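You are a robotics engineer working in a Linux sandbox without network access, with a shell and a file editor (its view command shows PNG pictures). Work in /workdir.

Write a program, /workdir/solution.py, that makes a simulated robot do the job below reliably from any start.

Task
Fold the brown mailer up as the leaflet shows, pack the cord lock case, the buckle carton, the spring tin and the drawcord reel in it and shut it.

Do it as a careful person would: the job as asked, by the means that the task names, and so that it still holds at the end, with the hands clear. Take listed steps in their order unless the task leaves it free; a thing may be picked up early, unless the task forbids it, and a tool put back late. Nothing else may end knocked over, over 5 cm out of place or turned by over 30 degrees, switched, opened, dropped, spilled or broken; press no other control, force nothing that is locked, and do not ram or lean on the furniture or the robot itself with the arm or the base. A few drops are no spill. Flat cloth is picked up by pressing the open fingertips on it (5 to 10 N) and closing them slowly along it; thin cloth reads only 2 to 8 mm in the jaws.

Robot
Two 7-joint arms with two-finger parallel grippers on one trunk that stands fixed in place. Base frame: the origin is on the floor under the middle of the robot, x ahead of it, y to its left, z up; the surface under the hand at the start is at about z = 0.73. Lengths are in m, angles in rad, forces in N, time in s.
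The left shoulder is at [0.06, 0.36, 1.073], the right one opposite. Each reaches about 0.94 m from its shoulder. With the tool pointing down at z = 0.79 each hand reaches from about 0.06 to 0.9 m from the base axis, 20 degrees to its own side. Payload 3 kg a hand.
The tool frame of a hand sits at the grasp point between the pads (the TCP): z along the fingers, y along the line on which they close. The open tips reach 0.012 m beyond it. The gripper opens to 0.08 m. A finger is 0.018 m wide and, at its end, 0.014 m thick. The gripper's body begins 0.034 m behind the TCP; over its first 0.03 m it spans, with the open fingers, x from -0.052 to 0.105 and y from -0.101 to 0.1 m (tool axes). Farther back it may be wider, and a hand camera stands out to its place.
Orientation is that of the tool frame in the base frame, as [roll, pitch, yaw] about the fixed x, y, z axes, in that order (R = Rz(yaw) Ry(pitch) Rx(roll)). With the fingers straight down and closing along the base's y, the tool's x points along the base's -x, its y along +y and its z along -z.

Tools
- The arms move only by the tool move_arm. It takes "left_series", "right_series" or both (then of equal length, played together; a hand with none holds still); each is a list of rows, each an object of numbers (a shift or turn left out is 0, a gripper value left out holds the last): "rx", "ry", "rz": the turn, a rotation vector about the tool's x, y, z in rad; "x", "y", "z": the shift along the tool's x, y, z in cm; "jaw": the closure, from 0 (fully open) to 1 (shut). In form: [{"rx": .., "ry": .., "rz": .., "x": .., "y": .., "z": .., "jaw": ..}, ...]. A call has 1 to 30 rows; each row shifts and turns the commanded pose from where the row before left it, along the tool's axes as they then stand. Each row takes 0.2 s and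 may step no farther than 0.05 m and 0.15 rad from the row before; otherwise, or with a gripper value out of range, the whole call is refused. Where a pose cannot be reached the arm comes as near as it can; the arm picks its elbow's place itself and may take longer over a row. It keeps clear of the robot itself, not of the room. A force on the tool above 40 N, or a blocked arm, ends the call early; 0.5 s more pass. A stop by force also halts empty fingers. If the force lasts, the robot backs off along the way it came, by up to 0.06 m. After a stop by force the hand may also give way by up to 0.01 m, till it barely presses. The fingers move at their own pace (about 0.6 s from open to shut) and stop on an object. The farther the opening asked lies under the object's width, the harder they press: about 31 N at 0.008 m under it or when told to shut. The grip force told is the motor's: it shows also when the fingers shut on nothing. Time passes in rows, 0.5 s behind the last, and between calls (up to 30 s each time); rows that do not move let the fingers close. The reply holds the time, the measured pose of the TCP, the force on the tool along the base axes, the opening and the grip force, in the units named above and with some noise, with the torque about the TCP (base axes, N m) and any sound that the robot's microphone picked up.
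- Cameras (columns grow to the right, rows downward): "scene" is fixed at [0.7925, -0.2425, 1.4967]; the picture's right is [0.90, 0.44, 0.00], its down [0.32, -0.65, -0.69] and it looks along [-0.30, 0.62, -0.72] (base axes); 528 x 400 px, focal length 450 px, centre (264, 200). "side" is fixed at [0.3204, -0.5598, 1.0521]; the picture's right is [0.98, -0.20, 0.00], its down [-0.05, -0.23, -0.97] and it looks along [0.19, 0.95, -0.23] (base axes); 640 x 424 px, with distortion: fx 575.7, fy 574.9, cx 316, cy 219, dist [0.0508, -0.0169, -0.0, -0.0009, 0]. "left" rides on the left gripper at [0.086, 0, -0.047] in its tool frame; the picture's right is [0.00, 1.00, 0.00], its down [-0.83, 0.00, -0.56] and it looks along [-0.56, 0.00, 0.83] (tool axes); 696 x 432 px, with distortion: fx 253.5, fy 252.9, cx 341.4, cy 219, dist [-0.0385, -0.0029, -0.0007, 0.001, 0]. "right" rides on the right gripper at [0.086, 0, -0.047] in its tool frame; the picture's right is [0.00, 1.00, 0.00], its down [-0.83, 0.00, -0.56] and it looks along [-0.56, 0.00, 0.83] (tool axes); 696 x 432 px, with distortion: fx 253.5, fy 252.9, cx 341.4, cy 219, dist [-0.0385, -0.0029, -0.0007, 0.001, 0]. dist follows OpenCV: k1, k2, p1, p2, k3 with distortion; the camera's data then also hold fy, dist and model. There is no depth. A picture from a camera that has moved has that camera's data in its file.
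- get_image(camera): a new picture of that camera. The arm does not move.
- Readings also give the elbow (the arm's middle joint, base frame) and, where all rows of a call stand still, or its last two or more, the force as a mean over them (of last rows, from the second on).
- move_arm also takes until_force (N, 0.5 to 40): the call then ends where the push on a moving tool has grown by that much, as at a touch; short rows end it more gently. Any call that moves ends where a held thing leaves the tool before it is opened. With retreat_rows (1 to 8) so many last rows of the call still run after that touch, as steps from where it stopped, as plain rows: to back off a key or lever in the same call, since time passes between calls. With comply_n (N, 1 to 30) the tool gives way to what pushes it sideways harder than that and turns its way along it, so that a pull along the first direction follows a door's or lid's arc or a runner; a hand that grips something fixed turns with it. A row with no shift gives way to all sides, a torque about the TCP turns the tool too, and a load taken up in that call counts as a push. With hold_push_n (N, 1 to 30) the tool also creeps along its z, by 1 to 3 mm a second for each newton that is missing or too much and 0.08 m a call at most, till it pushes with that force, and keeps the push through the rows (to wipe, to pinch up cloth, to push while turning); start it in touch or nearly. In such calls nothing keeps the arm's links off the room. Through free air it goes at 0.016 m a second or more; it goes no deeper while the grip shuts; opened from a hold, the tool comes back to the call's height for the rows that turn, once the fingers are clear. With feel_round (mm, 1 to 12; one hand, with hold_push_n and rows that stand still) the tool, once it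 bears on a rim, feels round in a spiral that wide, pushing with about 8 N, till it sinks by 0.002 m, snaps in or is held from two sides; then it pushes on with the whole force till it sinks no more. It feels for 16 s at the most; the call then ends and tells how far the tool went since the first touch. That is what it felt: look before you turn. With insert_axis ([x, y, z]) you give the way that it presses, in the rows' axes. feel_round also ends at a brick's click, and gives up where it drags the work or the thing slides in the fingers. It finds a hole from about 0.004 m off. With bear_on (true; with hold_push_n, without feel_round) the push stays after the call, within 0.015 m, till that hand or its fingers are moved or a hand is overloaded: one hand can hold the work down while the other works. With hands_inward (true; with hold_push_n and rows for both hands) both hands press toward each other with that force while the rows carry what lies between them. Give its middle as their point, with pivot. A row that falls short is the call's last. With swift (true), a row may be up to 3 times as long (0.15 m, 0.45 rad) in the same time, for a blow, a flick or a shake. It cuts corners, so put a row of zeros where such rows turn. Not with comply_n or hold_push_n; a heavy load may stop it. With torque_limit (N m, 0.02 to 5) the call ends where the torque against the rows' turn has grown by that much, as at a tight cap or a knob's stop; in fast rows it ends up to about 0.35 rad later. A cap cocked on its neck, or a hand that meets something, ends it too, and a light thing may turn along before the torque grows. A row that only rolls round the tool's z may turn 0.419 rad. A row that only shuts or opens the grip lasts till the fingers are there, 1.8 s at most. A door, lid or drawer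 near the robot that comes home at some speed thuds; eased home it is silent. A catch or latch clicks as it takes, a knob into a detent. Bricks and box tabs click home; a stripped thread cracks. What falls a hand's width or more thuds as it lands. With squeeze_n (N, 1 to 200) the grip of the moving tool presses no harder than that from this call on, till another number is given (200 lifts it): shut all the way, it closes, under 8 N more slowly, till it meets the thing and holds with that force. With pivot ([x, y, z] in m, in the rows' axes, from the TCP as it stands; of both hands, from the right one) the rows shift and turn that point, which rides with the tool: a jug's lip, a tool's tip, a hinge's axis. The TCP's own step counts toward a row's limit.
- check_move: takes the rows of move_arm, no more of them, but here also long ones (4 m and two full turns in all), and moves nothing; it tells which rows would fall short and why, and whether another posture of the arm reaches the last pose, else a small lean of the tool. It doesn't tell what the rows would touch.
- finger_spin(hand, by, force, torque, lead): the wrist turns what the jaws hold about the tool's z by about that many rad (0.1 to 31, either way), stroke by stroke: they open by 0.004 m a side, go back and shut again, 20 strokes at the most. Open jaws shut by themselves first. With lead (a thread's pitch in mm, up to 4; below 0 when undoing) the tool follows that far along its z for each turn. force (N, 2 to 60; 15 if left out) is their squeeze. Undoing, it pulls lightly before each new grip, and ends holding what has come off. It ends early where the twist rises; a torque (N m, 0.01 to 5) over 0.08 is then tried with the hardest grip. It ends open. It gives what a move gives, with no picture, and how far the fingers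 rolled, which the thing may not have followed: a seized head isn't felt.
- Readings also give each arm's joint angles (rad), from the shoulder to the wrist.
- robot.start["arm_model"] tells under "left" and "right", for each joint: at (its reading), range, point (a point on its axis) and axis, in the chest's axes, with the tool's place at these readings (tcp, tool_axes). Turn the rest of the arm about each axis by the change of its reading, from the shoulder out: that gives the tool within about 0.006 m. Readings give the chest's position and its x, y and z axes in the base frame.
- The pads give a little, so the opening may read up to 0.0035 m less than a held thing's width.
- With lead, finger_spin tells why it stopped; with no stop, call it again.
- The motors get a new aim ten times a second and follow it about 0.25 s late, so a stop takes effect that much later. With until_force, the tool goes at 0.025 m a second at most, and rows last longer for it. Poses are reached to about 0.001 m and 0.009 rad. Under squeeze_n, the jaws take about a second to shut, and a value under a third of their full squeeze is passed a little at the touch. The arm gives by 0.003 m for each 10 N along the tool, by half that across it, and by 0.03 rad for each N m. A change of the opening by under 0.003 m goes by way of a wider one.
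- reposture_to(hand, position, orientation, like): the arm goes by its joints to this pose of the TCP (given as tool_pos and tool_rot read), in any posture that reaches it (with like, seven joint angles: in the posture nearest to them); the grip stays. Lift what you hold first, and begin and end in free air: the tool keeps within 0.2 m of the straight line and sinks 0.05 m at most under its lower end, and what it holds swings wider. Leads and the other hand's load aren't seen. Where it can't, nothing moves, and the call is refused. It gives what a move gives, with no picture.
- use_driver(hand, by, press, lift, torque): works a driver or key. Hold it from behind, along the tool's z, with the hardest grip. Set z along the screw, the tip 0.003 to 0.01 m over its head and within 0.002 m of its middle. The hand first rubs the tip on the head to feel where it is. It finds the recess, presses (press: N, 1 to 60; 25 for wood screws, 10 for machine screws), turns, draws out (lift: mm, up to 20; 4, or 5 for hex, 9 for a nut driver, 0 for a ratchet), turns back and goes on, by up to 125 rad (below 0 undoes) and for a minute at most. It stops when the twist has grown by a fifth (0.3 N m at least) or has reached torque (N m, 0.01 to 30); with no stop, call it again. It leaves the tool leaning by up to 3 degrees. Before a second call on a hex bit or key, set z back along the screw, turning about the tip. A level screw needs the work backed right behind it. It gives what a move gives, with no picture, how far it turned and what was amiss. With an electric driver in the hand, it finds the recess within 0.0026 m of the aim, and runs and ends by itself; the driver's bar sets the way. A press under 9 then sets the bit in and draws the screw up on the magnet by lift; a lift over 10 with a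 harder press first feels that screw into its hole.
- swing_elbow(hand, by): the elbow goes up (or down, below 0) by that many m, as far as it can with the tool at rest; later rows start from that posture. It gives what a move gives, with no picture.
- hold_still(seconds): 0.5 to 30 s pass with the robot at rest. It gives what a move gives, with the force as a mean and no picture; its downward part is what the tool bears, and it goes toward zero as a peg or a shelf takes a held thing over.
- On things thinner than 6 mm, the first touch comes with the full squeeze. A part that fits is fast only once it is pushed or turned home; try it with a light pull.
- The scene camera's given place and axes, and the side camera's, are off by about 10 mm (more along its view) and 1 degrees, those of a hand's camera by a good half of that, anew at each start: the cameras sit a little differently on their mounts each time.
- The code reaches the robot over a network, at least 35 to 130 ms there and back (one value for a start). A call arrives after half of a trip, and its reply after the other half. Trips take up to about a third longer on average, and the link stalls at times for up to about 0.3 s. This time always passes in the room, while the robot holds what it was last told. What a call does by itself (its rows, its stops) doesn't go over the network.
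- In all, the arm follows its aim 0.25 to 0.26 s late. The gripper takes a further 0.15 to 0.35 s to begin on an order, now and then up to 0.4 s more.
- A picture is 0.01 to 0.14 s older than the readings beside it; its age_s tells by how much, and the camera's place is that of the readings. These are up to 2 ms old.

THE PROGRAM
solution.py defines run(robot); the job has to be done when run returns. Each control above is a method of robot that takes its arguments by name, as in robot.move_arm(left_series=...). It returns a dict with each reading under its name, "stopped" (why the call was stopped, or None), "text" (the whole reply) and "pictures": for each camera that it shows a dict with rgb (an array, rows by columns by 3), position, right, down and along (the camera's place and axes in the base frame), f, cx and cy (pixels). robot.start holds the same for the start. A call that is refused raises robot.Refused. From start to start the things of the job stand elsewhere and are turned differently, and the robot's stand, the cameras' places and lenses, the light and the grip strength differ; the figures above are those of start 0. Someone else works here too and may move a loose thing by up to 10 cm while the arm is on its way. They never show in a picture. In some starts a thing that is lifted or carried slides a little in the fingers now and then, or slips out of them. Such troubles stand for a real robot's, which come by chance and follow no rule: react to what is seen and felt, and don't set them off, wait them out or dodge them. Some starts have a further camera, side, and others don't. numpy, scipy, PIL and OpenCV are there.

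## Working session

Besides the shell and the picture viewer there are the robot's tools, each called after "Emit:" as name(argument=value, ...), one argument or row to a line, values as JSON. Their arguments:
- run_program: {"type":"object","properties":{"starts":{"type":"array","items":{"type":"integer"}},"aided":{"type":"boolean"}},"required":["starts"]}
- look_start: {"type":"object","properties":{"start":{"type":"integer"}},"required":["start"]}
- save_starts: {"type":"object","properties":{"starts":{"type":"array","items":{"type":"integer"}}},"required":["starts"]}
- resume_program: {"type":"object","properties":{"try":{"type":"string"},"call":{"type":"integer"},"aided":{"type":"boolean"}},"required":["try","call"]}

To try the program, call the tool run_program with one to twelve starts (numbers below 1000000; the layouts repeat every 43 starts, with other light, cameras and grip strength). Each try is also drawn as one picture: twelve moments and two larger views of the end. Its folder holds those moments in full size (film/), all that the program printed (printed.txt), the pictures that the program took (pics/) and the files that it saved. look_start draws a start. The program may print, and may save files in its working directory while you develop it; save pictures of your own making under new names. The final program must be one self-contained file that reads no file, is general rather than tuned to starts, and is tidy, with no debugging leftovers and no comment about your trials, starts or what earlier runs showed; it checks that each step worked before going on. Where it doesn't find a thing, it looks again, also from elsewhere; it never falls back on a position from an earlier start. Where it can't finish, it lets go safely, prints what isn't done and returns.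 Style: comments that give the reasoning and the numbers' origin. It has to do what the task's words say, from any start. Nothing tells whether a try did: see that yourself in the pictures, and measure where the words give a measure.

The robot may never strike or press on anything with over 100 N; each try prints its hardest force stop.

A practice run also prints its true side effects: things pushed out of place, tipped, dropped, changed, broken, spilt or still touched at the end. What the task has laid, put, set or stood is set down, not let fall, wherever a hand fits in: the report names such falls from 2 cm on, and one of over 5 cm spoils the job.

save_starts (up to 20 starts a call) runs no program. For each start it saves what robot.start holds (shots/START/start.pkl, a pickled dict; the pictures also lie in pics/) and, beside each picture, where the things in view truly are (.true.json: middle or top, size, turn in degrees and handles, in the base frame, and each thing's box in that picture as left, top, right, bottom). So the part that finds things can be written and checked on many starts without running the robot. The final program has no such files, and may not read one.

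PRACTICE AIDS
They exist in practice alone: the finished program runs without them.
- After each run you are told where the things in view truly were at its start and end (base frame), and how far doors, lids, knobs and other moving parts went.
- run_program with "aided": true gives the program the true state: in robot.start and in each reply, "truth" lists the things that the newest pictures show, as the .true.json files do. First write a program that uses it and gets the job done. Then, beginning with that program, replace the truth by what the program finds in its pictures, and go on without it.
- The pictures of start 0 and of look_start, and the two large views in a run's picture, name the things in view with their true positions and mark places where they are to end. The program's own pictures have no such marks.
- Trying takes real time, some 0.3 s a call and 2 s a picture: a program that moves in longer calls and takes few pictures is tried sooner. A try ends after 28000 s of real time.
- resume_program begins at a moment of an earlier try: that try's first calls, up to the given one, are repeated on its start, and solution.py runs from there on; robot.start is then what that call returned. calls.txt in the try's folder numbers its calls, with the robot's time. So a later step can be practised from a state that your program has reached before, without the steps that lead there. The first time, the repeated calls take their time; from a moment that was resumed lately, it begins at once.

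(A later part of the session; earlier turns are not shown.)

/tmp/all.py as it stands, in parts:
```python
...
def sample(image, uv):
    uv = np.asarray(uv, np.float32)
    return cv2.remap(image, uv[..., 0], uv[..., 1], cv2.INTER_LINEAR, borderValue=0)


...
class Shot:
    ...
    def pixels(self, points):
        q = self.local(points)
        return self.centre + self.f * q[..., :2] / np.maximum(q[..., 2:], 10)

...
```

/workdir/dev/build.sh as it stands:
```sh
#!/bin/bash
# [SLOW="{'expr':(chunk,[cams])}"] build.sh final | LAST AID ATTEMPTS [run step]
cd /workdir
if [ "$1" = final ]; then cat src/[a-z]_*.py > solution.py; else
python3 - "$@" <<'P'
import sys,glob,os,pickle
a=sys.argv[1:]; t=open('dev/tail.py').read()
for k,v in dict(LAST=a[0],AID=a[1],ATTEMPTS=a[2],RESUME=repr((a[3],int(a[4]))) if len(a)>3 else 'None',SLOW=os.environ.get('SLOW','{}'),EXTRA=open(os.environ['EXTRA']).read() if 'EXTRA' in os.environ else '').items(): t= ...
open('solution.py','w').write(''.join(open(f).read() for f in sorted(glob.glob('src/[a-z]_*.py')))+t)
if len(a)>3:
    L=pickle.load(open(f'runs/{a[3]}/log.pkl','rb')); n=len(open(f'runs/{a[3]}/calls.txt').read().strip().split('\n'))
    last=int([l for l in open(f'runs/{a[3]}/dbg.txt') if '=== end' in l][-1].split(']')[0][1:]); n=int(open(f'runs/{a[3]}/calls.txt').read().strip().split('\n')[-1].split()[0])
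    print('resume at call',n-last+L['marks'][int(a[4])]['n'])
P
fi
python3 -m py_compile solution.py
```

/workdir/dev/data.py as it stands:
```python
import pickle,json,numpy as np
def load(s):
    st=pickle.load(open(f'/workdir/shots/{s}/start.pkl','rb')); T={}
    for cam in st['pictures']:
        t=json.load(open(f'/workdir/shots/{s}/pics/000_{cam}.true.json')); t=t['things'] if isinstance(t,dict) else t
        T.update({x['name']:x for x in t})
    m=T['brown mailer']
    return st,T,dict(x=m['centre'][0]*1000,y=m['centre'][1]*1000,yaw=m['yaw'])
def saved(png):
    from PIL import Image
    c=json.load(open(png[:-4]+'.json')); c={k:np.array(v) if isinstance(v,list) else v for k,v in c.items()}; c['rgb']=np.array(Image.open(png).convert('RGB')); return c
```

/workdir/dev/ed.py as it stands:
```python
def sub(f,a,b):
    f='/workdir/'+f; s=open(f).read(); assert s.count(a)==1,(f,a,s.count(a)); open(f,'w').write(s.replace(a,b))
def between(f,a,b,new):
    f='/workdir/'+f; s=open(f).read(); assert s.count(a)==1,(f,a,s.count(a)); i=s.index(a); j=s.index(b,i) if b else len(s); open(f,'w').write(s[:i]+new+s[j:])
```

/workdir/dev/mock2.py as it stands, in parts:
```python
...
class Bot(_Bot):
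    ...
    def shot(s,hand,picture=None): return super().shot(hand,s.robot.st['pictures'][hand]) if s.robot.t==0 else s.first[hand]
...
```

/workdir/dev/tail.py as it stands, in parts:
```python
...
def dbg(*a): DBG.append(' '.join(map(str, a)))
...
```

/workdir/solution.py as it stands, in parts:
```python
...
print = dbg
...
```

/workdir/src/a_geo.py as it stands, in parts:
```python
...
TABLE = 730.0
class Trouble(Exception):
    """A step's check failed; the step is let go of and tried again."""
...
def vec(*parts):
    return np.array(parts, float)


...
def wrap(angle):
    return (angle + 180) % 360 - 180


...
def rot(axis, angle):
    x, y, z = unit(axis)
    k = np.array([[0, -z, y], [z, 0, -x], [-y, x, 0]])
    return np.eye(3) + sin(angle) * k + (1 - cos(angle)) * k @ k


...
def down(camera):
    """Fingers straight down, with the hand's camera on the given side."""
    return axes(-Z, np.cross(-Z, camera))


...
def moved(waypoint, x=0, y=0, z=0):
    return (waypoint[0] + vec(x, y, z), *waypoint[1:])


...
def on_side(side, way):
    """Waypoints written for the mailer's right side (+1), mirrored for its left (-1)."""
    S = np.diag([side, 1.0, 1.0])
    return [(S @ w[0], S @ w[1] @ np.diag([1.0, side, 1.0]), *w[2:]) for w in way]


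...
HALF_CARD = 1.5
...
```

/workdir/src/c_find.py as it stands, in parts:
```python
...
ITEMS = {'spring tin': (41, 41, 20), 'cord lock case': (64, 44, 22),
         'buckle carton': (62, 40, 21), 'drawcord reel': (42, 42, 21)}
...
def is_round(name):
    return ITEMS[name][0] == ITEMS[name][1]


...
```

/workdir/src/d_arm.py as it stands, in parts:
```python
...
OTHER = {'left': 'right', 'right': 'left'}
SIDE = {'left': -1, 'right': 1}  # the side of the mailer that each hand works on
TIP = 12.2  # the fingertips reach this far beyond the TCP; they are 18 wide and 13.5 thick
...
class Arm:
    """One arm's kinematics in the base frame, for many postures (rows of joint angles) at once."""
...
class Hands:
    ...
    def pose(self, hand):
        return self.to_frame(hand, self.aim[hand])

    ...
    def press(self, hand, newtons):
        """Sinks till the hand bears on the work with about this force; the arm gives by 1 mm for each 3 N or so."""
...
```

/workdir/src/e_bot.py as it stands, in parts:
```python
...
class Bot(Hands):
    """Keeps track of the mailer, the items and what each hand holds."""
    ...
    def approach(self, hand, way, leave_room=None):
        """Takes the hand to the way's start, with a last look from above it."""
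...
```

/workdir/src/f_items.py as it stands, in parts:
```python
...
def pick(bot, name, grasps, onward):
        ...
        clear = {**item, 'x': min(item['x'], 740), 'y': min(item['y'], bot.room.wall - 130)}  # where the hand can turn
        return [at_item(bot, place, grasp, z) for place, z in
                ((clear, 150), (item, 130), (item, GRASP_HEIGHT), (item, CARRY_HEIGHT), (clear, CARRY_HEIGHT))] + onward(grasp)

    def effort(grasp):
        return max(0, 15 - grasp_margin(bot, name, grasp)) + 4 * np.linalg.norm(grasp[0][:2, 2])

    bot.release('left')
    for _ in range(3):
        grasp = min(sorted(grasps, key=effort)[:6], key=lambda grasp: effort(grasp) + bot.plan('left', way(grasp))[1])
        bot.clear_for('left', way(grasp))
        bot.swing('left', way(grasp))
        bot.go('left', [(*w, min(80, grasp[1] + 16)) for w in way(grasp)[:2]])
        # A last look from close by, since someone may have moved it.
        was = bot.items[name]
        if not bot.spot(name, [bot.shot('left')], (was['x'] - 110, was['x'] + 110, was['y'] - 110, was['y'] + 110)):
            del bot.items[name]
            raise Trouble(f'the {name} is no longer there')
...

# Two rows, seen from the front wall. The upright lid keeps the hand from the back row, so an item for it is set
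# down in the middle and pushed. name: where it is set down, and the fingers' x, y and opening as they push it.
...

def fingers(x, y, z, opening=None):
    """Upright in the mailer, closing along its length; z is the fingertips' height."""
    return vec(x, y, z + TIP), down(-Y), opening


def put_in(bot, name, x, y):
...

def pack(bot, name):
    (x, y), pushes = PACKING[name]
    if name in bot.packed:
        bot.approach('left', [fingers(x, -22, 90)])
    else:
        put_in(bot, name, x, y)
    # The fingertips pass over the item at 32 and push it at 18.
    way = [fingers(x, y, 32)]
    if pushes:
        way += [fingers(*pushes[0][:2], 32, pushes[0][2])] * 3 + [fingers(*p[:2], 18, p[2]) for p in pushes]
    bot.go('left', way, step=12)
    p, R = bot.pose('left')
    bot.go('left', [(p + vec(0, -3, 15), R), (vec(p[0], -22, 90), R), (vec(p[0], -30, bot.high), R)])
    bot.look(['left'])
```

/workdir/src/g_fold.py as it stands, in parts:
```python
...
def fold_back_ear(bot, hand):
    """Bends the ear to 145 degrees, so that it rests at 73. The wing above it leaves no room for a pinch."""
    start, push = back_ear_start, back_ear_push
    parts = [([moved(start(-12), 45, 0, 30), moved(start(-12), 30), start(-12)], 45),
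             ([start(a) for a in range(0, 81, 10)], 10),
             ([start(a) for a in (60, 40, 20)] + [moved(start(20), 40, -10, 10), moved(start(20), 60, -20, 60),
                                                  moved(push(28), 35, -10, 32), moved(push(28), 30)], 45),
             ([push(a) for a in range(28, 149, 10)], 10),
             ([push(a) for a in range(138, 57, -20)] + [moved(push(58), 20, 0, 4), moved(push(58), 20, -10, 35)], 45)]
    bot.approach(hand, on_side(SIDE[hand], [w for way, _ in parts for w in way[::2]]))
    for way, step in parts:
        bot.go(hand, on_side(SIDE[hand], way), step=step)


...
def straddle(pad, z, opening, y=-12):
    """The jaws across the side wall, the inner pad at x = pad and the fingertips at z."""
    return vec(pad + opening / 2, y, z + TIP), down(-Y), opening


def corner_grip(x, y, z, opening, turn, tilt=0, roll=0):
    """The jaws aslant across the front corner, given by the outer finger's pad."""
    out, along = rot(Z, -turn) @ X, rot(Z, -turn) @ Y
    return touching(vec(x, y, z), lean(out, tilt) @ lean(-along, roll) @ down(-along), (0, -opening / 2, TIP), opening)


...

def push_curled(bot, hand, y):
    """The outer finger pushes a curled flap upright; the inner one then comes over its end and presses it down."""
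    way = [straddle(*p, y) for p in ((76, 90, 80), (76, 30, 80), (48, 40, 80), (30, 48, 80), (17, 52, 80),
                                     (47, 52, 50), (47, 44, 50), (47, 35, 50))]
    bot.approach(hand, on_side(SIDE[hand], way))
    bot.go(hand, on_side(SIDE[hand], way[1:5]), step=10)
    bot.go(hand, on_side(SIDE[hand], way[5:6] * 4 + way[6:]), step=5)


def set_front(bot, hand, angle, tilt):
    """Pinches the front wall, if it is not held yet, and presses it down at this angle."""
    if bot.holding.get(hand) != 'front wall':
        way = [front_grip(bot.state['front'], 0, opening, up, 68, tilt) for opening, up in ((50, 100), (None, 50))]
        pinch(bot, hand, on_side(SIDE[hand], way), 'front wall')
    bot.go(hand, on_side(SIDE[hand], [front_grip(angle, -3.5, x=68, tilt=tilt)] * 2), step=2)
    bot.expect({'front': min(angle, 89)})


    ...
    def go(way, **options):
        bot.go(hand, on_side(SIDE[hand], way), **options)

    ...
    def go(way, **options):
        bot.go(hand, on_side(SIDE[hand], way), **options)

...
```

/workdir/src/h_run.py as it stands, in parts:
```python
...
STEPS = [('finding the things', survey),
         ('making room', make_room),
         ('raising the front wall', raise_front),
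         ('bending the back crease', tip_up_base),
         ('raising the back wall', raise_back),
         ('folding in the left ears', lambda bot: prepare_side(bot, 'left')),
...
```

```bash
cd /workdir/dev; python3 - <<'E'
from ed import *
between('src/g_fold.py','def push_curled(','def set_front(','''def push_curled(bot, hand, y):
    """The outer finger pushes a curled flap upright; the inner one then comes over its end and presses it down."""
    def grips(*places):
        return on_side(SIDE[hand], [corner_grip(x, y, z, opening, 0, tilt) for x, z, opening, tilt in places])

    # The hand tips outward meanwhile, or the inner finger would meet the flap's end and unroll it.
    upright = grips((156, 90, 80, 0), (156, 30, 80, 0), (128, 40, 80, 5), (110, 47, 80, 10), (96, 50, 80, 15))
    over = grips(*[(96, 50, 50, 15)] * 4, (97, 46, 50, 0), (97, 35, 50, 0))
    bot.approach(hand, upright + over)
    bot.go(hand, upright[1:], step=10)
    bot.go(hand, over, step=5, turn=0.06)


''')
between('src/f_items.py','# Two rows, seen from','def fingers(','''# Two rows, seen from the front wall, filled from the right. The upright lid keeps the hand from the back row,
# so an item for it is set down in the middle and pushed. name: where it is set down, up to which x and y the floor
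# is still bare, and the fingers' x, y and opening as they push it.
PACKING = {'spring tin': ((33, -4), (78, 48), [(33, -38, 14), (33, -32, 14), (47, -3, 14)]),
           'cord lock case': ((-22, -6), (22, 48), [(-22, -41, 20), (-22, -3, 20)]),
           'buckle carton': ((23, -23), (78, -1), [(-26, -23, 0), (-5, -23, 0)]),
           'drawcord reel': ((-33, -23), (0, -1), [])}


''')
between('src/f_items.py','def pack(bot, name):',"    # The fingertips pass over the item at 32",'''def fallen_in(shot, state, bare):
    """The x, y and yaw in the mailer of whatever hides the part of its floor that should be bare, or None."""
    xs, ys = np.arange(-78, bare[0]), np.arange(-46, bare[1])
    grid = np.stack(np.broadcast_arrays(xs[:, None], ys, 24), 2) @ rot(Z, state['yaw']).T + vec(state['x'], state['y'], TABLE)
    patch = np.uint8(sample(shot.brown, shot.pixels(grid)) < 0.5)
    for operation, size in ((cv2.MORPH_CLOSE, 11), (cv2.MORPH_OPEN, 15)):
        patch = cv2.morphologyEx(patch, operation, np.ones((size, size)), borderValue=0)
    if patch.sum() < 450:  # a third of the smallest item's top
        return None
    (column, row), _, angle = cv2.minAreaRect(cv2.findNonZero(patch))
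    return xs[0] + row, ys[0] + column, wrap(-4 * angle) / 4


def draw_into_place(bot, name):
    """If the item has slipped out over the mailer, the fingertips bear on its top and draw it to where it belongs."""
    goal, bare, pushes = PACKING[name]
    for attempt in range(3):
        bot.approach('left', [fingers(-20, -30, bot.high)])
        lying = fallen_in(bot.shot('left'), bot.state, bare)
        if lying is None:
            return
        x, y, yaw = lying
        # The hand's body has to keep off the lid, which lets it turn by 20 degrees.
        yaw = 0 if is_round(name) else np.clip(yaw, -20, 20)
        if not pushes or np.hypot(x - goal[0], y - goal[1]) < 5 and abs(yaw) < 8:
            break
        x, y, top = np.clip(x, -62, 62), np.clip(y, -40, -4), 2 * HALF_CARD + ITEMS[name][2]
        way = [(vec(x, y, z + TIP), rot(Z, yaw) @ down(-Y), 6) for z in (90, 50, top)]
        bot.go('left', way[:2])
        bot.go('left', way[2:], step=5, again=0)
        bot.press('left', 6)
        z = bot.pose('left')[0][2] - TIP
        bot.go('left', [fingers(*goal, z), fingers(*goal, z + 6), fingers(goal[0], -22, 90)], step=7, again=0)
    bot.packed.append(name)


def pack(bot, name):
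    (x, y), _, pushes = PACKING[name]
    if name not in bot.items and name not in bot.packed:
        draw_into_place(bot, name)
    if name not in bot.packed:
        put_in(bot, name, x, y)
    elif pushes:
        bot.approach('left', [fingers(x, -22, 90)])
    else:
        return
''')
E
cat > inbox.py <<'E'
import glob,pickle,sys,os,re
os.environ['OMP_NUM_THREADS']=os.environ['OPENBLAS_NUM_THREADS']='1'
from data import saved
exec(''.join(open(f).read() for f in sorted(glob.glob('/workdir/src/[a-f]_*.py'))))
cv2.setNumThreads(1)
for run in sys.argv[1:]:
    L=pickle.load(open(f'{run}/log.pkl','rb')); s=L['model']; b=Bot.__new__(Bot); b.arm={h:Arm(s['arm_model'][h],s['chest position'],s['chest axes']) for h in OTHER}; b.mount=L['mount']
    P=sorted(f for f in glob.glob(f'{run}/pics/*.png') if '/000_' not in f and f.endswith(('left.png','right.png')))[-len(L['taken']):]
    for t,f in zip(L['taken'],P): t['file']=f
    o=os.path.basename(run)[-2:]; names=list(PACKING)
    for i,step in enumerate((9,10,11,12)):
        if step+1 not in L['marks']: continue
        m=L['marks'][step+1]; t=[t for t in L['taken'] if t['n']<=m['n']][-1]; b.reply=t['reply']; shot=b.shot(t['hand'],saved(t['file'])); st=m['state']
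        r=fallen_in(shot,st,PACKING[names[i]][1]); tr=t['things'][names[i]]; d=rot(Z,-st['yaw'])@(np.array(tr['centre'])*1000-vec(st['x'],st['y'],0))
        o+=f" | ({d[0]:.0f},{d[1]:.0f},{wrap(4*(tr['yaw']-st['yaw']))/4:.0f}) "+(f"e({r[0]-d[0]:.0f},{r[1]-d[1]:.0f}) {r[2]:.0f}" if r else 'MISS')
        if i<3 and fallen_in(shot,st,PACKING[names[i+1]][1]): o+=' FALSE'
    print(o)
E
python3 inbox.py ../runs/064_start{24,25,28,31,33,34,35,37,38}
```

```text
24 | (42,27,36) e(-0,-6) 0 | (-24,26,1) e(4,-6) 0 | (40,-23,0) e(-0,-1) 0 | (-34,-26,-6) e(1,2) 0
25 | (44,26,31) e(-1,-5) 0 | (-22,28,1) e(2,-7) 0 | (39,-23,-0) e(-0,-1) 0 | (-33,-23,9) e(-0,-1) 0
28 | (44,26,-25) e(-0,-5) 0 | (-22,27,1) e(3,-7) 0 | (39,-22,1) e(1,-2) 0 | (-33,-24,35) e(0,0) 0
31 | (44,27,-24) e(0,-5) 0 | (-21,28,-0) e(-0,-7) 0 | (40,-22,-0) e(1,-2) 0 | (-33,-25,-3) e(-1,1) 0
33 | (44,27,-37) e(-1,-6) 0 | (-22,28,0) e(3,-8) 0 | (41,-25,0) e(-1,1) 0 | (-31,-26,28) e(-1,2) 0
34 | (44,25,30) e(-1,-4) 0 | (-22,28,0) e(2,-7) 0 | (41,-23,0) e(-1,-1) 0 | (-32,-27,-14) e(-0,3) 0
35 | (41,25,19) e(-1,-4) 0 | (-22,27,1) e(2,-7) 0 | (39,-18,-0) e(-1,-4) 0 | (-32,-24,6) e(-2,0) 0
37 | (44,26,16) e(-0,-5) 0 | (-20,28,-0) e(-1,-7) 0 | (38,-25,-0) e(-0,1) 0 | (-33,-25,32) e(-0,1) 0
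38 | (44,27,-39) e(-1,-5) 0 | (-24,27,0) e(-0,-7) 0 | (39,-24,0) e(0,-0) 0 | (-33,-28,-6) e(-1,4) 0
```

```bash
cd /workdir/dev; python3 - <<'E'
from ed import *
sub('src/f_items.py',"    for attempt in range(3):\n        bot.approach('left', [fingers(-20","    for _ in range(3):\n        bot.approach('left', [fingers(-20")
sub('src/f_items.py',"y - goal[1]) < 5 and","y - goal[1]) < 7 and")
E
cat > mkinj.py <<'E'
import sys,json
from data import *
plan=eval(sys.argv[1]); pos={}
for n in range(43):
    st,T,m=load(n); pos[n]=(round(m['x']),round(m['y']),round(m['yaw']))
open('x_inj.py','w').write(f'''
POS={pos}
PLAN={plan}
INJ={{}}
_survey=survey
def survey2(bot):
    _survey(bot); s=bot.state
    n=min(POS,key=lambda n:np.hypot(POS[n][0]-s['x'],POS[n][1]-s['y'])+abs(wrap(POS[n][2]-s['yaw']))); INJ.update(PLAN.get(n,{{}})); dbg('[0] layout',n,INJ)
STEPS[0]=(STEPS[0][0],survey2)
_seat=seat_wall
def seat_wall(bot,hand,y):
    if INJ.pop(hand,None):
        bot.go(hand,on_side(SIDE[hand],[straddle(*p,y) for p in ((52,33,45),(57,28,40),(62,24,35),(67,22,30))]),step=4)
        bot.go(hand,on_side(SIDE[hand],[straddle(50,24,60,y)]*3+[straddle(50,80,60,y)]),step=10)
        raise Trouble('INJECTED curl')
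    _seat(bot,hand,y)
_put=put_in
def put_in(bot,name,x,y):
    if name not in INJ: return _put(bot,name,x,y)
    go=bot.go
    def cut(hand,way,**kw):
        if sys._getframe(1).f_code.co_name=='put_in' and len(way)==6:
            xd=INJ.pop(name); go(hand,way[:4]+[fingers(xd,-22,85)],step=35); go(hand,[fingers(xd,-22,85,80)]*3); raise Trouble('INJECTED drop')
        return go(hand,way,**kw)
    bot.go=cut
    try: _put(bot,name,x,y)
    finally: del bot.go
_fallen=fallen_in
def fallen_in(*a):
    r=_fallen(*a); dbg('[0] fallen_in',r and np.round(r)); return r
''')
E
python3 mkinj.py "{1:{'right':1,'spring tin':-45},2:{'right':1,'cord lock case':-45},3:{'left':1,'buckle carton':-45},4:{'spring tin':-68},5:{'right':1,'buckle carton':-10},7:{'cord lock case':-66,'drawcord reel':-55}}"; cd ..; EXTRA=dev/x_inj.py dev/build.sh 99 0 4; cp -r src bak/src_065; cd dev; python3 mock2.py 1 2>&1 | tail -3
```

```text
1 X420/490 Y84 sim 622 cpu 29 [c]   6:RING(-3, 10, 'fold_back_ear') 7:c41s0.00 13:RING(5, 15, 'hold_ledge') 14:RING(5, 15, 'bend_wing') 15:RING(5, 15, 'hold_ledge')
```

```bash
cd /workdir/dev; python3 - <<'E'
from ed import *
sub('src/g_fold.py',"moved(start(-12), 30), start(-12)], 45)","moved(start(-12), 24, 0, 9), start(-12)], 45)")
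E
cd ..; EXTRA=dev/x_inj.py dev/build.sh 99 0 4; cp src/* bak/src_065/
```

```text
(no output)
```

Emit:
run_program(
  starts=[17,29,30,32,40,42,44,45,46,47,48,50],
  aided=true,
)

```text
start 17: the program ran to its end; ended at 732 s after 361 calls; force stops 0; side effects: none; picture: runs/065_start17/film.png
truly, at the start (base frame, m): brown mailer middle [0.532, 0.079, 0.731], turned -78.0 degrees; cord lock case middle [0.432, 0.371, 0.741], turned -41.0 degrees; brown mailer inside top [0.536, 0.079, 0.733], turned -78.0 degrees; buckle carton middle [0.791, 0.434, 0.74], turned 77.0 degrees; spring tin middle [0.58, 0.374, 0.74], turned -37.0 degrees; drawcord reel middle [0.639, 0.307, 0.74], turned 178.0 degrees; brown mailer front wall middle [0.449, 0.062, 0.731], turned to 0.0 degrees (shut 90.0, open 0.0); brown mailer right front ear middle [0.473, -0.05, 0.731], turned to -0.0 degrees (shut 90.0, open 0.0); brown mailer right outer wall middle [0.556, -0.042, 0.731], turned to -0.0 degrees (shut 90.0, open 0.0); brown mailer right wall top middle [0.563, -0.073, 0.731], turned to 0.0 degrees (shut 90.0, open 0.0); brown mailer back wall middle [0.615, 0.095, 0.731], turned to -0.0 degrees (shut 90.0, open 0.0); brown mailer left front ear middle [0.427, 0.174, 0.731], turned to -0.0 degrees (shut 90.0, open 0.0); brown mailer right back ear middle [0.636, -0.017, 0.731], turned to 0.0 degrees (shut 90.0, open 0.0); brown mailer right inner wall middle [0.569, -0.104, 0.731], turned to 0.0 degrees (shut 90.0, open 0.0); brown mailer left outer wall middle [0.507, 0.199, 0.731], turned to -0.0 degrees (shut 90.0, open 0.0); brown mailer left wall top middle [0.501, 0.23, 0.731], turned to 0.0 degrees (shut 90.0, open 0.0)
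truly, at the end (base frame, m): brown mailer middle [0.484, 0.032, 0.731], turned -87.0 degrees; cord lock case middle [0.512, 0.056, 0.744], turned -87.0 degrees; brown mailer inside top [0.488, 0.032, 0.733], turned -87.0 degrees; buckle carton middle [0.464, -0.008, 0.743], turned 93.0 degrees; spring tin middle [0.514, -0.01, 0.743], turned 33.0 degrees; drawcord reel middle [0.455, 0.065, 0.743], turned -89.0 degrees; brown mailer left wall top middle [0.479, 0.122, 0.79], turned to 88.4 degrees (shut 90.0, open 0.0); brown mailer right wall top middle [0.489, -0.058, 0.79], turned to 86.3 degrees (shut 90.0, open 0.0); brown mailer left lid wing middle [0.482, 0.113, 0.767], turned to 93.9 degrees (shut 90.0, open 0.0); brown mailer left outer wall middle [0.479, 0.126, 0.761], turned to 89.5 degrees (shut 90.0, open 0.0); brown mailer right lid wing middle [0.49, -0.048, 0.767], turned to 93.6 degrees (shut 90.0, open 0.0); brown mailer right outer wall middle [0.489, -0.061, 0.761], turned to 89.5 degrees (shut 90.0, open 0.0); brown mailer left inner wall middle [0.479, 0.119, 0.761], turned to 90.9 degrees (shut 90.0, open 0.0); brown mailer left back ear middle [0.511, 0.124, 0.76], turned to 89.5 degrees (shut 90.0, open 0.0); brown mailer right inner wall middle [0.489, -0.054, 0.761], turned to 93.0 degrees (shut 90.0, open 0.0); brown mailer right front ear middle [0.457, -0.059, 0.759], turned to 89.5 degrees (shut 90.0, open 0.0)
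truly, parts that move: brown mailer front wall turns from 90 (shut) to 0 (open) degrees: 0 at the start, 0 to 124.5 on the way, 89.2 at the end; brown mailer right front ear turns from 90 (shut) to 0 (open) degrees: -0 at the start, -0 to 96.1 on the way, 89.5 at the end; brown mailer right outer wall turns from 90 (shut) to 0 (open) degrees: -0 at the start, -0 to 92.8 on the way, 89.5 at the end; brown mailer right wall top turns from 90 (shut) to 0 (open) degrees: 0 at the start, -0.5 to 97.3 on the way, 86.3 at the end; brown mailer back wall turns from 90 (shut) to 0 (open) degrees: -0 at the start, -0.1 to 91.3 on the way, 89 at the end; brown mailer left front ear turns from 90 (shut) to 0 (open) degrees: -0 at the start, -0.1 to 90 on the way, 89.5 at the end; brown mailer right back ear turns from 90 (shut) to 0 (open) degrees: 0 at the start, 0 to 141.9 on the way, 89.5 at the end; brown mailer right inner wall turns from 90 (shut) to 0 (open) degrees: 0 at the start, 0 to 101.9 on the way, 93 at the end
[361] === end t=732 real 1344 F=89? rfe=90 rO=90 rP=86 B=89?

start 29: the program ran to its end; ended at 761 s after 377 calls; force stops 0; side effects: none; picture: runs/065_start29/film.png
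truly, at the start (base frame, m): brown mailer middle [0.566, 0.079, 0.731], turned -153.0 degrees; cord lock case middle [0.705, 0.359, 0.741], turned 50.0 degrees; brown mailer inside top [0.568, 0.076, 0.733], turned -153.0 degrees; buckle carton middle [0.577, 0.421, 0.74], turned -59.0 degrees; spring tin middle [0.496, 0.293, 0.74], turned 66.0 degrees; drawcord reel middle [0.411, 0.261, 0.74], turned -17.0 degrees; brown mailer right back ear middle [0.503, -0.047, 0.731], turned to 0.0 degrees (shut 90.0, open 0.0); brown mailer right outer wall middle [0.457, 0.023, 0.731], turned to -0.0 degrees (shut 90.0, open 0.0); brown mailer right wall top middle [0.429, 0.008, 0.731], turned to 0.0 degrees (shut 90.0, open 0.0); brown mailer right inner wall middle [0.4, -0.007, 0.731], turned to 0.0 degrees (shut 90.0, open 0.0); brown mailer right lid wing middle [0.552, -0.118, 0.731], turned to 0.0 degrees (shut 90.0, open 0.0); brown mailer back wall middle [0.605, 0.004, 0.731], turned to -0.0 degrees (shut 90.0, open 0.0); brown mailer right front ear middle [0.426, 0.1, 0.731], turned to -0.0 degrees (shut 90.0, open 0.0); brown mailer lid middle [0.643, -0.069, 0.731], turned to -0.0 degrees (shut 90.0, open 0.0); liner ring middle [0.525, -0.265, 0.75], turned -90.0 degrees; brown mailer front wall middle [0.527, 0.154, 0.731], turned to 0.0 degrees (shut 90.0, open 0.0)
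truly, at the end (base frame, m): brown mailer middle [0.485, 0.042, 0.731], turned -91.0 degrees; cord lock case middle [0.513, 0.063, 0.744], turned 89.0 degrees; brown mailer inside top [0.489, 0.042, 0.733], turned -91.0 degrees; buckle carton middle [0.462, 0.003, 0.743], turned 89.0 degrees; spring tin middle [0.51, -0.003, 0.743], turned 59.0 degrees; drawcord reel middle [0.463, 0.075, 0.743], turned -47.0 degrees; brown mailer left wall top middle [0.486, 0.133, 0.789], turned to 93.9 degrees (shut 90.0, open 0.0); brown mailer right wall top middle [0.484, -0.048, 0.789], turned to 93.1 degrees (shut 90.0, open 0.0); brown mailer left lid wing middle [0.491, 0.123, 0.767], turned to 93.9 degrees (shut 90.0, open 0.0); brown mailer left outer wall middle [0.486, 0.136, 0.761], turned to 89.5 degrees (shut 90.0, open 0.0); brown mailer left inner wall middle [0.486, 0.129, 0.761], turned to 85.4 degrees (shut 90.0, open 0.0); brown mailer left front ear middle [0.455, 0.133, 0.759], turned to 89.5 degrees (shut 90.0, open 0.0); brown mailer left back ear middle [0.519, 0.132, 0.761], turned to 89.4 degrees (shut 90.0, open 0.0); brown mailer right lid wing middle [0.489, -0.038, 0.767], turned to 95.0 degrees (shut 90.0, open 0.0); brown mailer right outer wall middle [0.484, -0.051, 0.761], turned to 89.5 degrees (shut 90.0, open 0.0); brown mailer right inner wall middle [0.484, -0.044, 0.761], turned to 86.2 degrees (shut 90.0, open 0.0)
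truly, parts that move: brown mailer right back ear turns from 90 (shut) to 0 (open) degrees: 0 at the start, -4.5 to 134.7 on the way, 89.5 at the end; brown mailer right outer wall turns from 90 (shut) to 0 (open) degrees: -0 at the start, -0.3 to 93.7 on the way, 89.5 at the end; brown mailer right wall top turns from 90 (shut) to 0 (open) degrees: 0 at the start, -0.4 to 94.8 on the way, 93.1 at the end; brown mailer right inner wall turns from 90 (shut) to 0 (open) degrees: 0 at the start, 0 to 110.2 on the way, 86.2 at the end; brown mailer right lid wing turns from 90 (shut) to 0 (open) degrees: 0 at the start, -0.7 to 172 on the way, 95 at the end; brown mailer back wall turns from 90 (shut) to 0 (open) degrees: -0 at the start, -0 to 91.3 on the way, 85.8 at the end; brown mailer right front ear turns from 90 (shut) to 0 (open) degrees: -0 at the start, -0 to 98.2 on the way, 89.5 at the end; brown mailer lid turns from 90 (shut) to 0 (open) degrees: -0 at the start, -1.4 to 95.2 on the way, 95.2 at the end
[377] === end t=760 real 1309 rbe=90? rO=90 rP=93 rI=86 rW=9

start 30: the program ran to its end; ended at 865 s after 419 calls; force stops 0; side effects: none; picture: runs/065_start30/film.png
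truly, at the start (base frame, m): brown mailer middle [0.456, 0.084, 0.731], turned -53.0 degrees; cord lock case middle [0.478, 0.472, 0.741], turned 26.0 degrees; brown mailer inside top [0.459, 0.086, 0.733], turned -53.0 degrees; buckle carton middle [0.676, 0.452, 0.74], turned -149.0 degrees; spring tin middle [0.458, 0.327, 0.74], turned -102.0 degrees; drawcord reel middle [0.588, 0.461, 0.74], turned 84.0 degrees; brown mailer back wall middle [0.524, 0.134, 0.731], turned to -0.0 degrees (shut 90.0, open 0.0); brown mailer front wall middle [0.388, 0.034, 0.731], turned to 0.0 degrees (shut 90.0, open 0.0); brown mailer right outer wall middle [0.529, -0.015, 0.731], turned to -0.0 degrees (shut 90.0, open 0.0); brown mailer right back ear middle [0.591, 0.041, 0.731], turned to 0.0 degrees (shut 90.0, open 0.0); brown mailer right wall top middle [0.548, -0.041, 0.731], turned to 0.0 degrees (shut 90.0, open 0.0); brown mailer right front ear middle [0.457, -0.058, 0.731], turned to -0.0 degrees (shut 90.0, open 0.0); brown mailer left outer wall middle [0.383, 0.182, 0.731], turned to -0.0 degrees (shut 90.0, open 0.0); brown mailer left back ear middle [0.455, 0.225, 0.731], turned to 0.0 degrees (shut 90.0, open 0.0); brown mailer lid middle [0.59, 0.183, 0.731], turned to -0.0 degrees (shut 90.0, open 0.0); brown mailer left front ear middle [0.321, 0.126, 0.731], turned to -0.0 degrees (shut 90.0, open 0.0)
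truly, at the end (base frame, m): brown mailer middle [0.461, 0.088, 0.732], turned -89.0 degrees; cord lock case middle [0.49, 0.109, 0.744], turned -89.0 degrees; brown mailer inside top [0.465, 0.088, 0.733], turned -89.0 degrees; buckle carton middle [0.439, 0.047, 0.743], turned 91.0 degrees; spring tin middle [0.491, 0.044, 0.743], turned 54.0 degrees; drawcord reel middle [0.437, 0.121, 0.743], turned 85.0 degrees; brown mailer left wall top middle [0.46, 0.178, 0.789], turned to 95.0 degrees (shut 90.0, open 0.0); brown mailer right wall top middle [0.462, -0.002, 0.789], turned to 93.5 degrees (shut 90.0, open 0.0); brown mailer left lid wing middle [0.465, 0.169, 0.768], turned to 92.7 degrees (shut 90.0, open 0.0); brown mailer left outer wall middle [0.46, 0.182, 0.761], turned to 89.5 degrees (shut 90.0, open 0.0); brown mailer left back ear middle [0.493, 0.179, 0.761], turned to 89.5 degrees (shut 90.0, open 0.0); brown mailer left inner wall middle [0.46, 0.175, 0.76], turned to 85.3 degrees (shut 90.0, open 0.0); brown mailer left front ear middle [0.429, 0.178, 0.759], turned to 89.5 degrees (shut 90.0, open 0.0); brown mailer right lid wing middle [0.466, 0.008, 0.768], turned to 94.9 degrees (shut 90.0, open 0.0); brown mailer right outer wall middle [0.462, -0.005, 0.761], turned to 89.5 degrees (shut 90.0, open 0.0); brown mailer right inner wall middle [0.462, 0.002, 0.761], turned to 85.8 degrees (shut 90.0, open 0.0)
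truly, parts that move: brown mailer back wall turns from 90 (shut) to 0 (open) degrees: -0 at the start, -0 to 91.3 on the way, 86.4 at the end; brown mailer front wall turns from 90 (shut) to 0 (open) degrees: 0 at the start, 0 to 124.4 on the way, 89.4 at the end; brown mailer right outer wall turns from 90 (shut) to 0 (open) degrees: -0 at the start, -0 to 93.1 on the way, 89.5 at the end; brown mailer right back ear turns from 90 (shut) to 0 (open) degrees: 0 at the start, -6.9 to 134.5 on the way, 89.5 at the end; brown mailer right wall top turns from 90 (shut) to 0 (open) degrees: 0 at the start, -0.5 to 96 on the way, 93.5 at the end; brown mailer right front ear turns from 90 (shut) to 0 (open) degrees: -0 at the start, -0 to 96.5 on the way, 89.5 at the end; brown mailer left outer wall turns from 90 (shut) to 0 (open) degrees: -0 at the start, -0.2 to 90.4 on the way, 89.5 at the end; brown mailer left back ear turns from 90 (shut) to 0 (open) degrees: 0 at the start, -0.1 to 148.1 on the way, 89.5 at the end
[419] === end t=864 real 1519 B=86? F=89? rO=90 rbe=90? rP=9

start 32: the program ran to its end; ended at 745 s after 357 calls; force stops 1, the hardest at 40 N; side effects: none; picture: runs/065_start32/film.png
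truly, at the start (base frame, m): brown mailer middle [0.492, 0.031, 0.731], turned -87.0 degrees; cord lock case middle [0.503, 0.357, 0.741], turned 1.0 degrees; brown mailer inside top [0.496, 0.031, 0.733], turned -87.0 degrees; buckle carton middle [0.627, 0.461, 0.74], turned 169.0 degrees; spring tin middle [0.719, 0.369, 0.74], turned -40.0 degrees; drawcord reel middle [0.644, 0.325, 0.74], turned 139.0 degrees; brown mailer back wall middle [0.577, 0.035, 0.731], turned to -0.0 degrees (shut 90.0, open 0.0); brown mailer right back ear middle [0.581, -0.079, 0.731], turned to 0.0 degrees (shut 90.0, open 0.0); brown mailer right outer wall middle [0.498, -0.091, 0.731], turned to -0.0 degrees (shut 90.0, open 0.0); brown mailer lid middle [0.66, 0.039, 0.731], turned to -0.0 degrees (shut 90.0, open 0.0); brown mailer right lid wing middle [0.665, -0.064, 0.731], turned to 0.0 degrees (shut 90.0, open 0.0); brown mailer right wall top middle [0.499, -0.123, 0.731], turned to 0.0 degrees (shut 90.0, open 0.0); brown mailer right inner wall middle [0.501, -0.155, 0.731], turned to 0.0 degrees (shut 90.0, open 0.0); brown mailer front wall middle [0.408, 0.027, 0.731], turned to 0.0 degrees (shut 90.0, open 0.0); brown mailer right front ear middle [0.414, -0.087, 0.731], turned to -0.0 degrees (shut 90.0, open 0.0); brown mailer left back ear middle [0.57, 0.149, 0.731], turned to 0.0 degrees (shut 90.0, open 0.0)
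truly, at the end (base frame, m): brown mailer middle [0.478, 0.036, 0.731], turned -88.0 degrees; cord lock case middle [0.508, 0.059, 0.744], turned 92.0 degrees; brown mailer inside top [0.482, 0.036, 0.733], turned -88.0 degrees; buckle carton middle [0.457, -0.003, 0.743], turned 91.0 degrees; spring tin middle [0.507, -0.007, 0.743], turned 55.0 degrees; drawcord reel middle [0.455, 0.069, 0.743], turned -130.0 degrees; brown mailer left wall top middle [0.476, 0.126, 0.79], turned to 88.8 degrees (shut 90.0, open 0.0); brown mailer right wall top middle [0.481, -0.054, 0.79], turned to 85.6 degrees (shut 90.0, open 0.0); brown mailer left lid wing middle [0.48, 0.117, 0.766], turned to 94.0 degrees (shut 90.0, open 0.0); brown mailer left outer wall middle [0.476, 0.13, 0.761], turned to 89.5 degrees (shut 90.0, open 0.0); brown mailer left inner wall middle [0.476, 0.123, 0.761], turned to 90.5 degrees (shut 90.0, open 0.0); brown mailer left back ear middle [0.508, 0.127, 0.76], turned to 89.5 degrees (shut 90.0, open 0.0); brown mailer right outer wall middle [0.481, -0.057, 0.761], turned to 89.5 degrees (shut 90.0, open 0.0); brown mailer right lid wing middle [0.485, -0.044, 0.766], turned to 93.8 degrees (shut 90.0, open 0.0); brown mailer left front ear middle [0.444, 0.125, 0.76], turned to 89.5 degrees (shut 90.0, open 0.0); brown mailer right inner wall middle [0.481, -0.05, 0.762], turned to 93.7 degrees (shut 90.0, open 0.0)
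truly, parts that move: brown mailer back wall turns from 90 (shut) to 0 (open) degrees: -0 at the start, -0 to 91.3 on the way, 87.2 at the end; brown mailer right back ear turns from 90 (shut) to 0 (open) degrees: 0 at the start, 0 to 144.8 on the way, 89.5 at the end; brown mailer right outer wall turns from 90 (shut) to 0 (open) degrees: -0 at the start, -0 to 94.2 on the way, 89.5 at the end; brown mailer lid turns from 90 (shut) to 0 (open) degrees: -0 at the start, -1.5 to 95 on the way, 95 at the end; brown mailer right lid wing turns from 90 (shut) to 0 (open) degrees: 0 at the start, 0 to 172 on the way, 93.8 at the end; brown mailer right wall top turns from 90 (shut) to 0 (open) degrees: 0 at the start, -0.5 to 88 on the way, 85.6 at the end; brown mailer right inner wall turns from 90 (shut) to 0 (open) degrees: 0 at the start, 0 to 110.2 on the way, 93.7 at the end; brown mailer front wall turns from 90 (shut) to 0 (open) degrees: 0 at the start, 0 to 124.3 on the way, 89.1 at the end
[357] === end t=744 real 1329 B=87? rbe=90? rO=90 L=95? rW=9

start 40: the program ran to its end; ended at 908 s after 444 calls; force stops 0; side effects: none; picture: runs/065_start40/film.png
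truly, at the start (base frame, m): brown mailer middle [0.438, 0.076, 0.731], turned 142.0 degrees; cord lock case middle [0.627, 0.276, 0.741], turned 48.0 degrees; brown mailer inside top [0.436, 0.073, 0.733], turned 142.0 degrees; buckle carton middle [0.448, 0.331, 0.74], turned 109.0 degrees; spring tin middle [0.658, 0.4, 0.74], turned -91.0 degrees; drawcord reel middle [0.734, 0.387, 0.74], turned 91.0 degrees; brown mailer left inner wall middle [0.586, -0.037, 0.731], turned to 0.0 degrees (shut 90.0, open 0.0); brown mailer left wall top middle [0.561, -0.018, 0.731], turned to 0.0 degrees (shut 90.0, open 0.0); brown mailer left front ear middle [0.58, 0.073, 0.731], turned to -0.0 degrees (shut 90.0, open 0.0); brown mailer left outer wall middle [0.536, 0.002, 0.731], turned to -0.0 degrees (shut 90.0, open 0.0); brown mailer left back ear middle [0.478, -0.059, 0.731], turned to 0.0 degrees (shut 90.0, open 0.0); brown mailer front wall middle [0.49, 0.143, 0.731], turned to 0.0 degrees (shut 90.0, open 0.0); brown mailer right front ear middle [0.398, 0.212, 0.731], turned to -0.0 degrees (shut 90.0, open 0.0); brown mailer back wall middle [0.387, 0.009, 0.731], turned to -0.0 degrees (shut 90.0, open 0.0); brown mailer right inner wall middle [0.29, 0.19, 0.731], turned to -0.0 degrees (shut 90.0, open 0.0); brown mailer left lid wing middle [0.418, -0.12, 0.731], turned to 0.0 degrees (shut 90.0, open 0.0)
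truly, at the end (base frame, m): brown mailer middle [0.496, 0.021, 0.731], turned -89.0 degrees; cord lock case middle [0.524, 0.045, 0.744], turned 91.0 degrees; brown mailer inside top [0.5, 0.021, 0.733], turned -89.0 degrees; buckle carton middle [0.475, -0.017, 0.743], turned -88.0 degrees; spring tin middle [0.523, -0.021, 0.743], turned 11.0 degrees; drawcord reel middle [0.469, 0.055, 0.743], turned 153.0 degrees; brown mailer right lid wing middle [0.494, -0.059, 0.802], turned to 94.3 degrees (shut 90.0, open 0.0); brown mailer left lid wing middle [0.491, 0.102, 0.802], turned to 93.5 degrees (shut 90.0, open 0.0); brown mailer right wall top middle [0.498, -0.069, 0.79], turned to 84.0 degrees (shut 90.0, open 0.0); brown mailer left wall top middle [0.494, 0.111, 0.79], turned to 85.2 degrees (shut 90.0, open 0.0); brown mailer tuck flap middle [0.435, 0.02, 0.845], turned to 41.6 degrees (shut 90.0, open 0.0); brown mailer lid middle [0.505, 0.021, 0.819], turned to 55.5 degrees (shut 90.0, open 0.0); brown mailer right outer wall middle [0.498, -0.073, 0.761], turned to 89.6 degrees (shut 90.0, open 0.0); brown mailer left outer wall middle [0.494, 0.114, 0.761], turned to 89.5 degrees (shut 90.0, open 0.0); brown mailer left inner wall middle [0.494, 0.107, 0.762], turned to 94.0 degrees (shut 90.0, open 0.0); liner ring middle [0.475, -0.265, 0.75], turned -90.0 degrees
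truly, parts that move: brown mailer left inner wall turns from 90 (shut) to 0 (open) degrees: 0 at the start, 0 to 111.1 on the way, 94 at the end; brown mailer left wall top turns from 90 (shut) to 0 (open) degrees: 0 at the start, 0 to 90.6 on the way, 85.2 at the end; brown mailer left front ear turns from 90 (shut) to 0 (open) degrees: -0 at the start, -0 to 90 on the way, 89.5 at the end; brown mailer left outer wall turns from 90 (shut) to 0 (open) degrees: -0 at the start, -0 to 90.4 on the way, 89.5 at the end; brown mailer left back ear turns from 90 (shut) to 0 (open) degrees: 0 at the start, 0 to 145.3 on the way, 89.5 at the end; brown mailer front wall turns from 90 (shut) to 0 (open) degrees: 0 at the start, 0 to 125 on the way, 91.1 at the end; brown mailer right front ear turns from 90 (shut) to 0 (open) degrees: -0 at the start, -0 to 91.5 on the way, 89.5 at the end; brown mailer back wall turns from 90 (shut) to 0 (open) degrees: -0 at the start, -0 to 91.3 on the way, 91.3 at the end
[444] === end t=908 real 1557 lI=94? lP=85 lfe=90? lO=90 lbe

start 42: the program ran to its end; ended at 768 s after 378 calls; force stops 0; side effects: none; picture: runs/065_start42/film.png
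truly, at the start (base frame, m): brown mailer middle [0.49, 0.055, 0.731], turned -160.0 degrees; cord lock case middle [0.631, 0.285, 0.741], turned 51.0 degrees; brown mailer inside top [0.491, 0.051, 0.733], turned -160.0 degrees; buckle carton middle [0.333, 0.331, 0.74], turned -141.0 degrees; spring tin middle [0.338, 0.249, 0.74], turned -127.0 degrees; drawcord reel middle [0.577, 0.503, 0.74], turned 104.0 degrees; brown mailer left back ear middle [0.626, 0.016, 0.731], turned to 0.0 degrees (shut 90.0, open 0.0); brown mailer left lid wing middle [0.645, -0.068, 0.731], turned to 0.0 degrees (shut 90.0, open 0.0); brown mailer back wall middle [0.519, -0.025, 0.731], turned to -0.0 degrees (shut 90.0, open 0.0); brown mailer lid middle [0.548, -0.102, 0.731], turned to -0.0 degrees (shut 90.0, open 0.0); brown mailer left outer wall middle [0.605, 0.097, 0.731], turned to -0.0 degrees (shut 90.0, open 0.0); brown mailer left wall top middle [0.635, 0.108, 0.731], turned to 0.0 degrees (shut 90.0, open 0.0); brown mailer tuck flap middle [0.575, -0.177, 0.731], turned to -0.0 degrees (shut 90.0, open 0.0); brown mailer left inner wall middle [0.665, 0.119, 0.731], turned to 0.0 degrees (shut 90.0, open 0.0); brown mailer right lid wing middle [0.451, -0.138, 0.731], turned to 0.0 degrees (shut 90.0, open 0.0); mailer leaflet middle [0.854, 0.11, 0.863], turned -90.0 degrees
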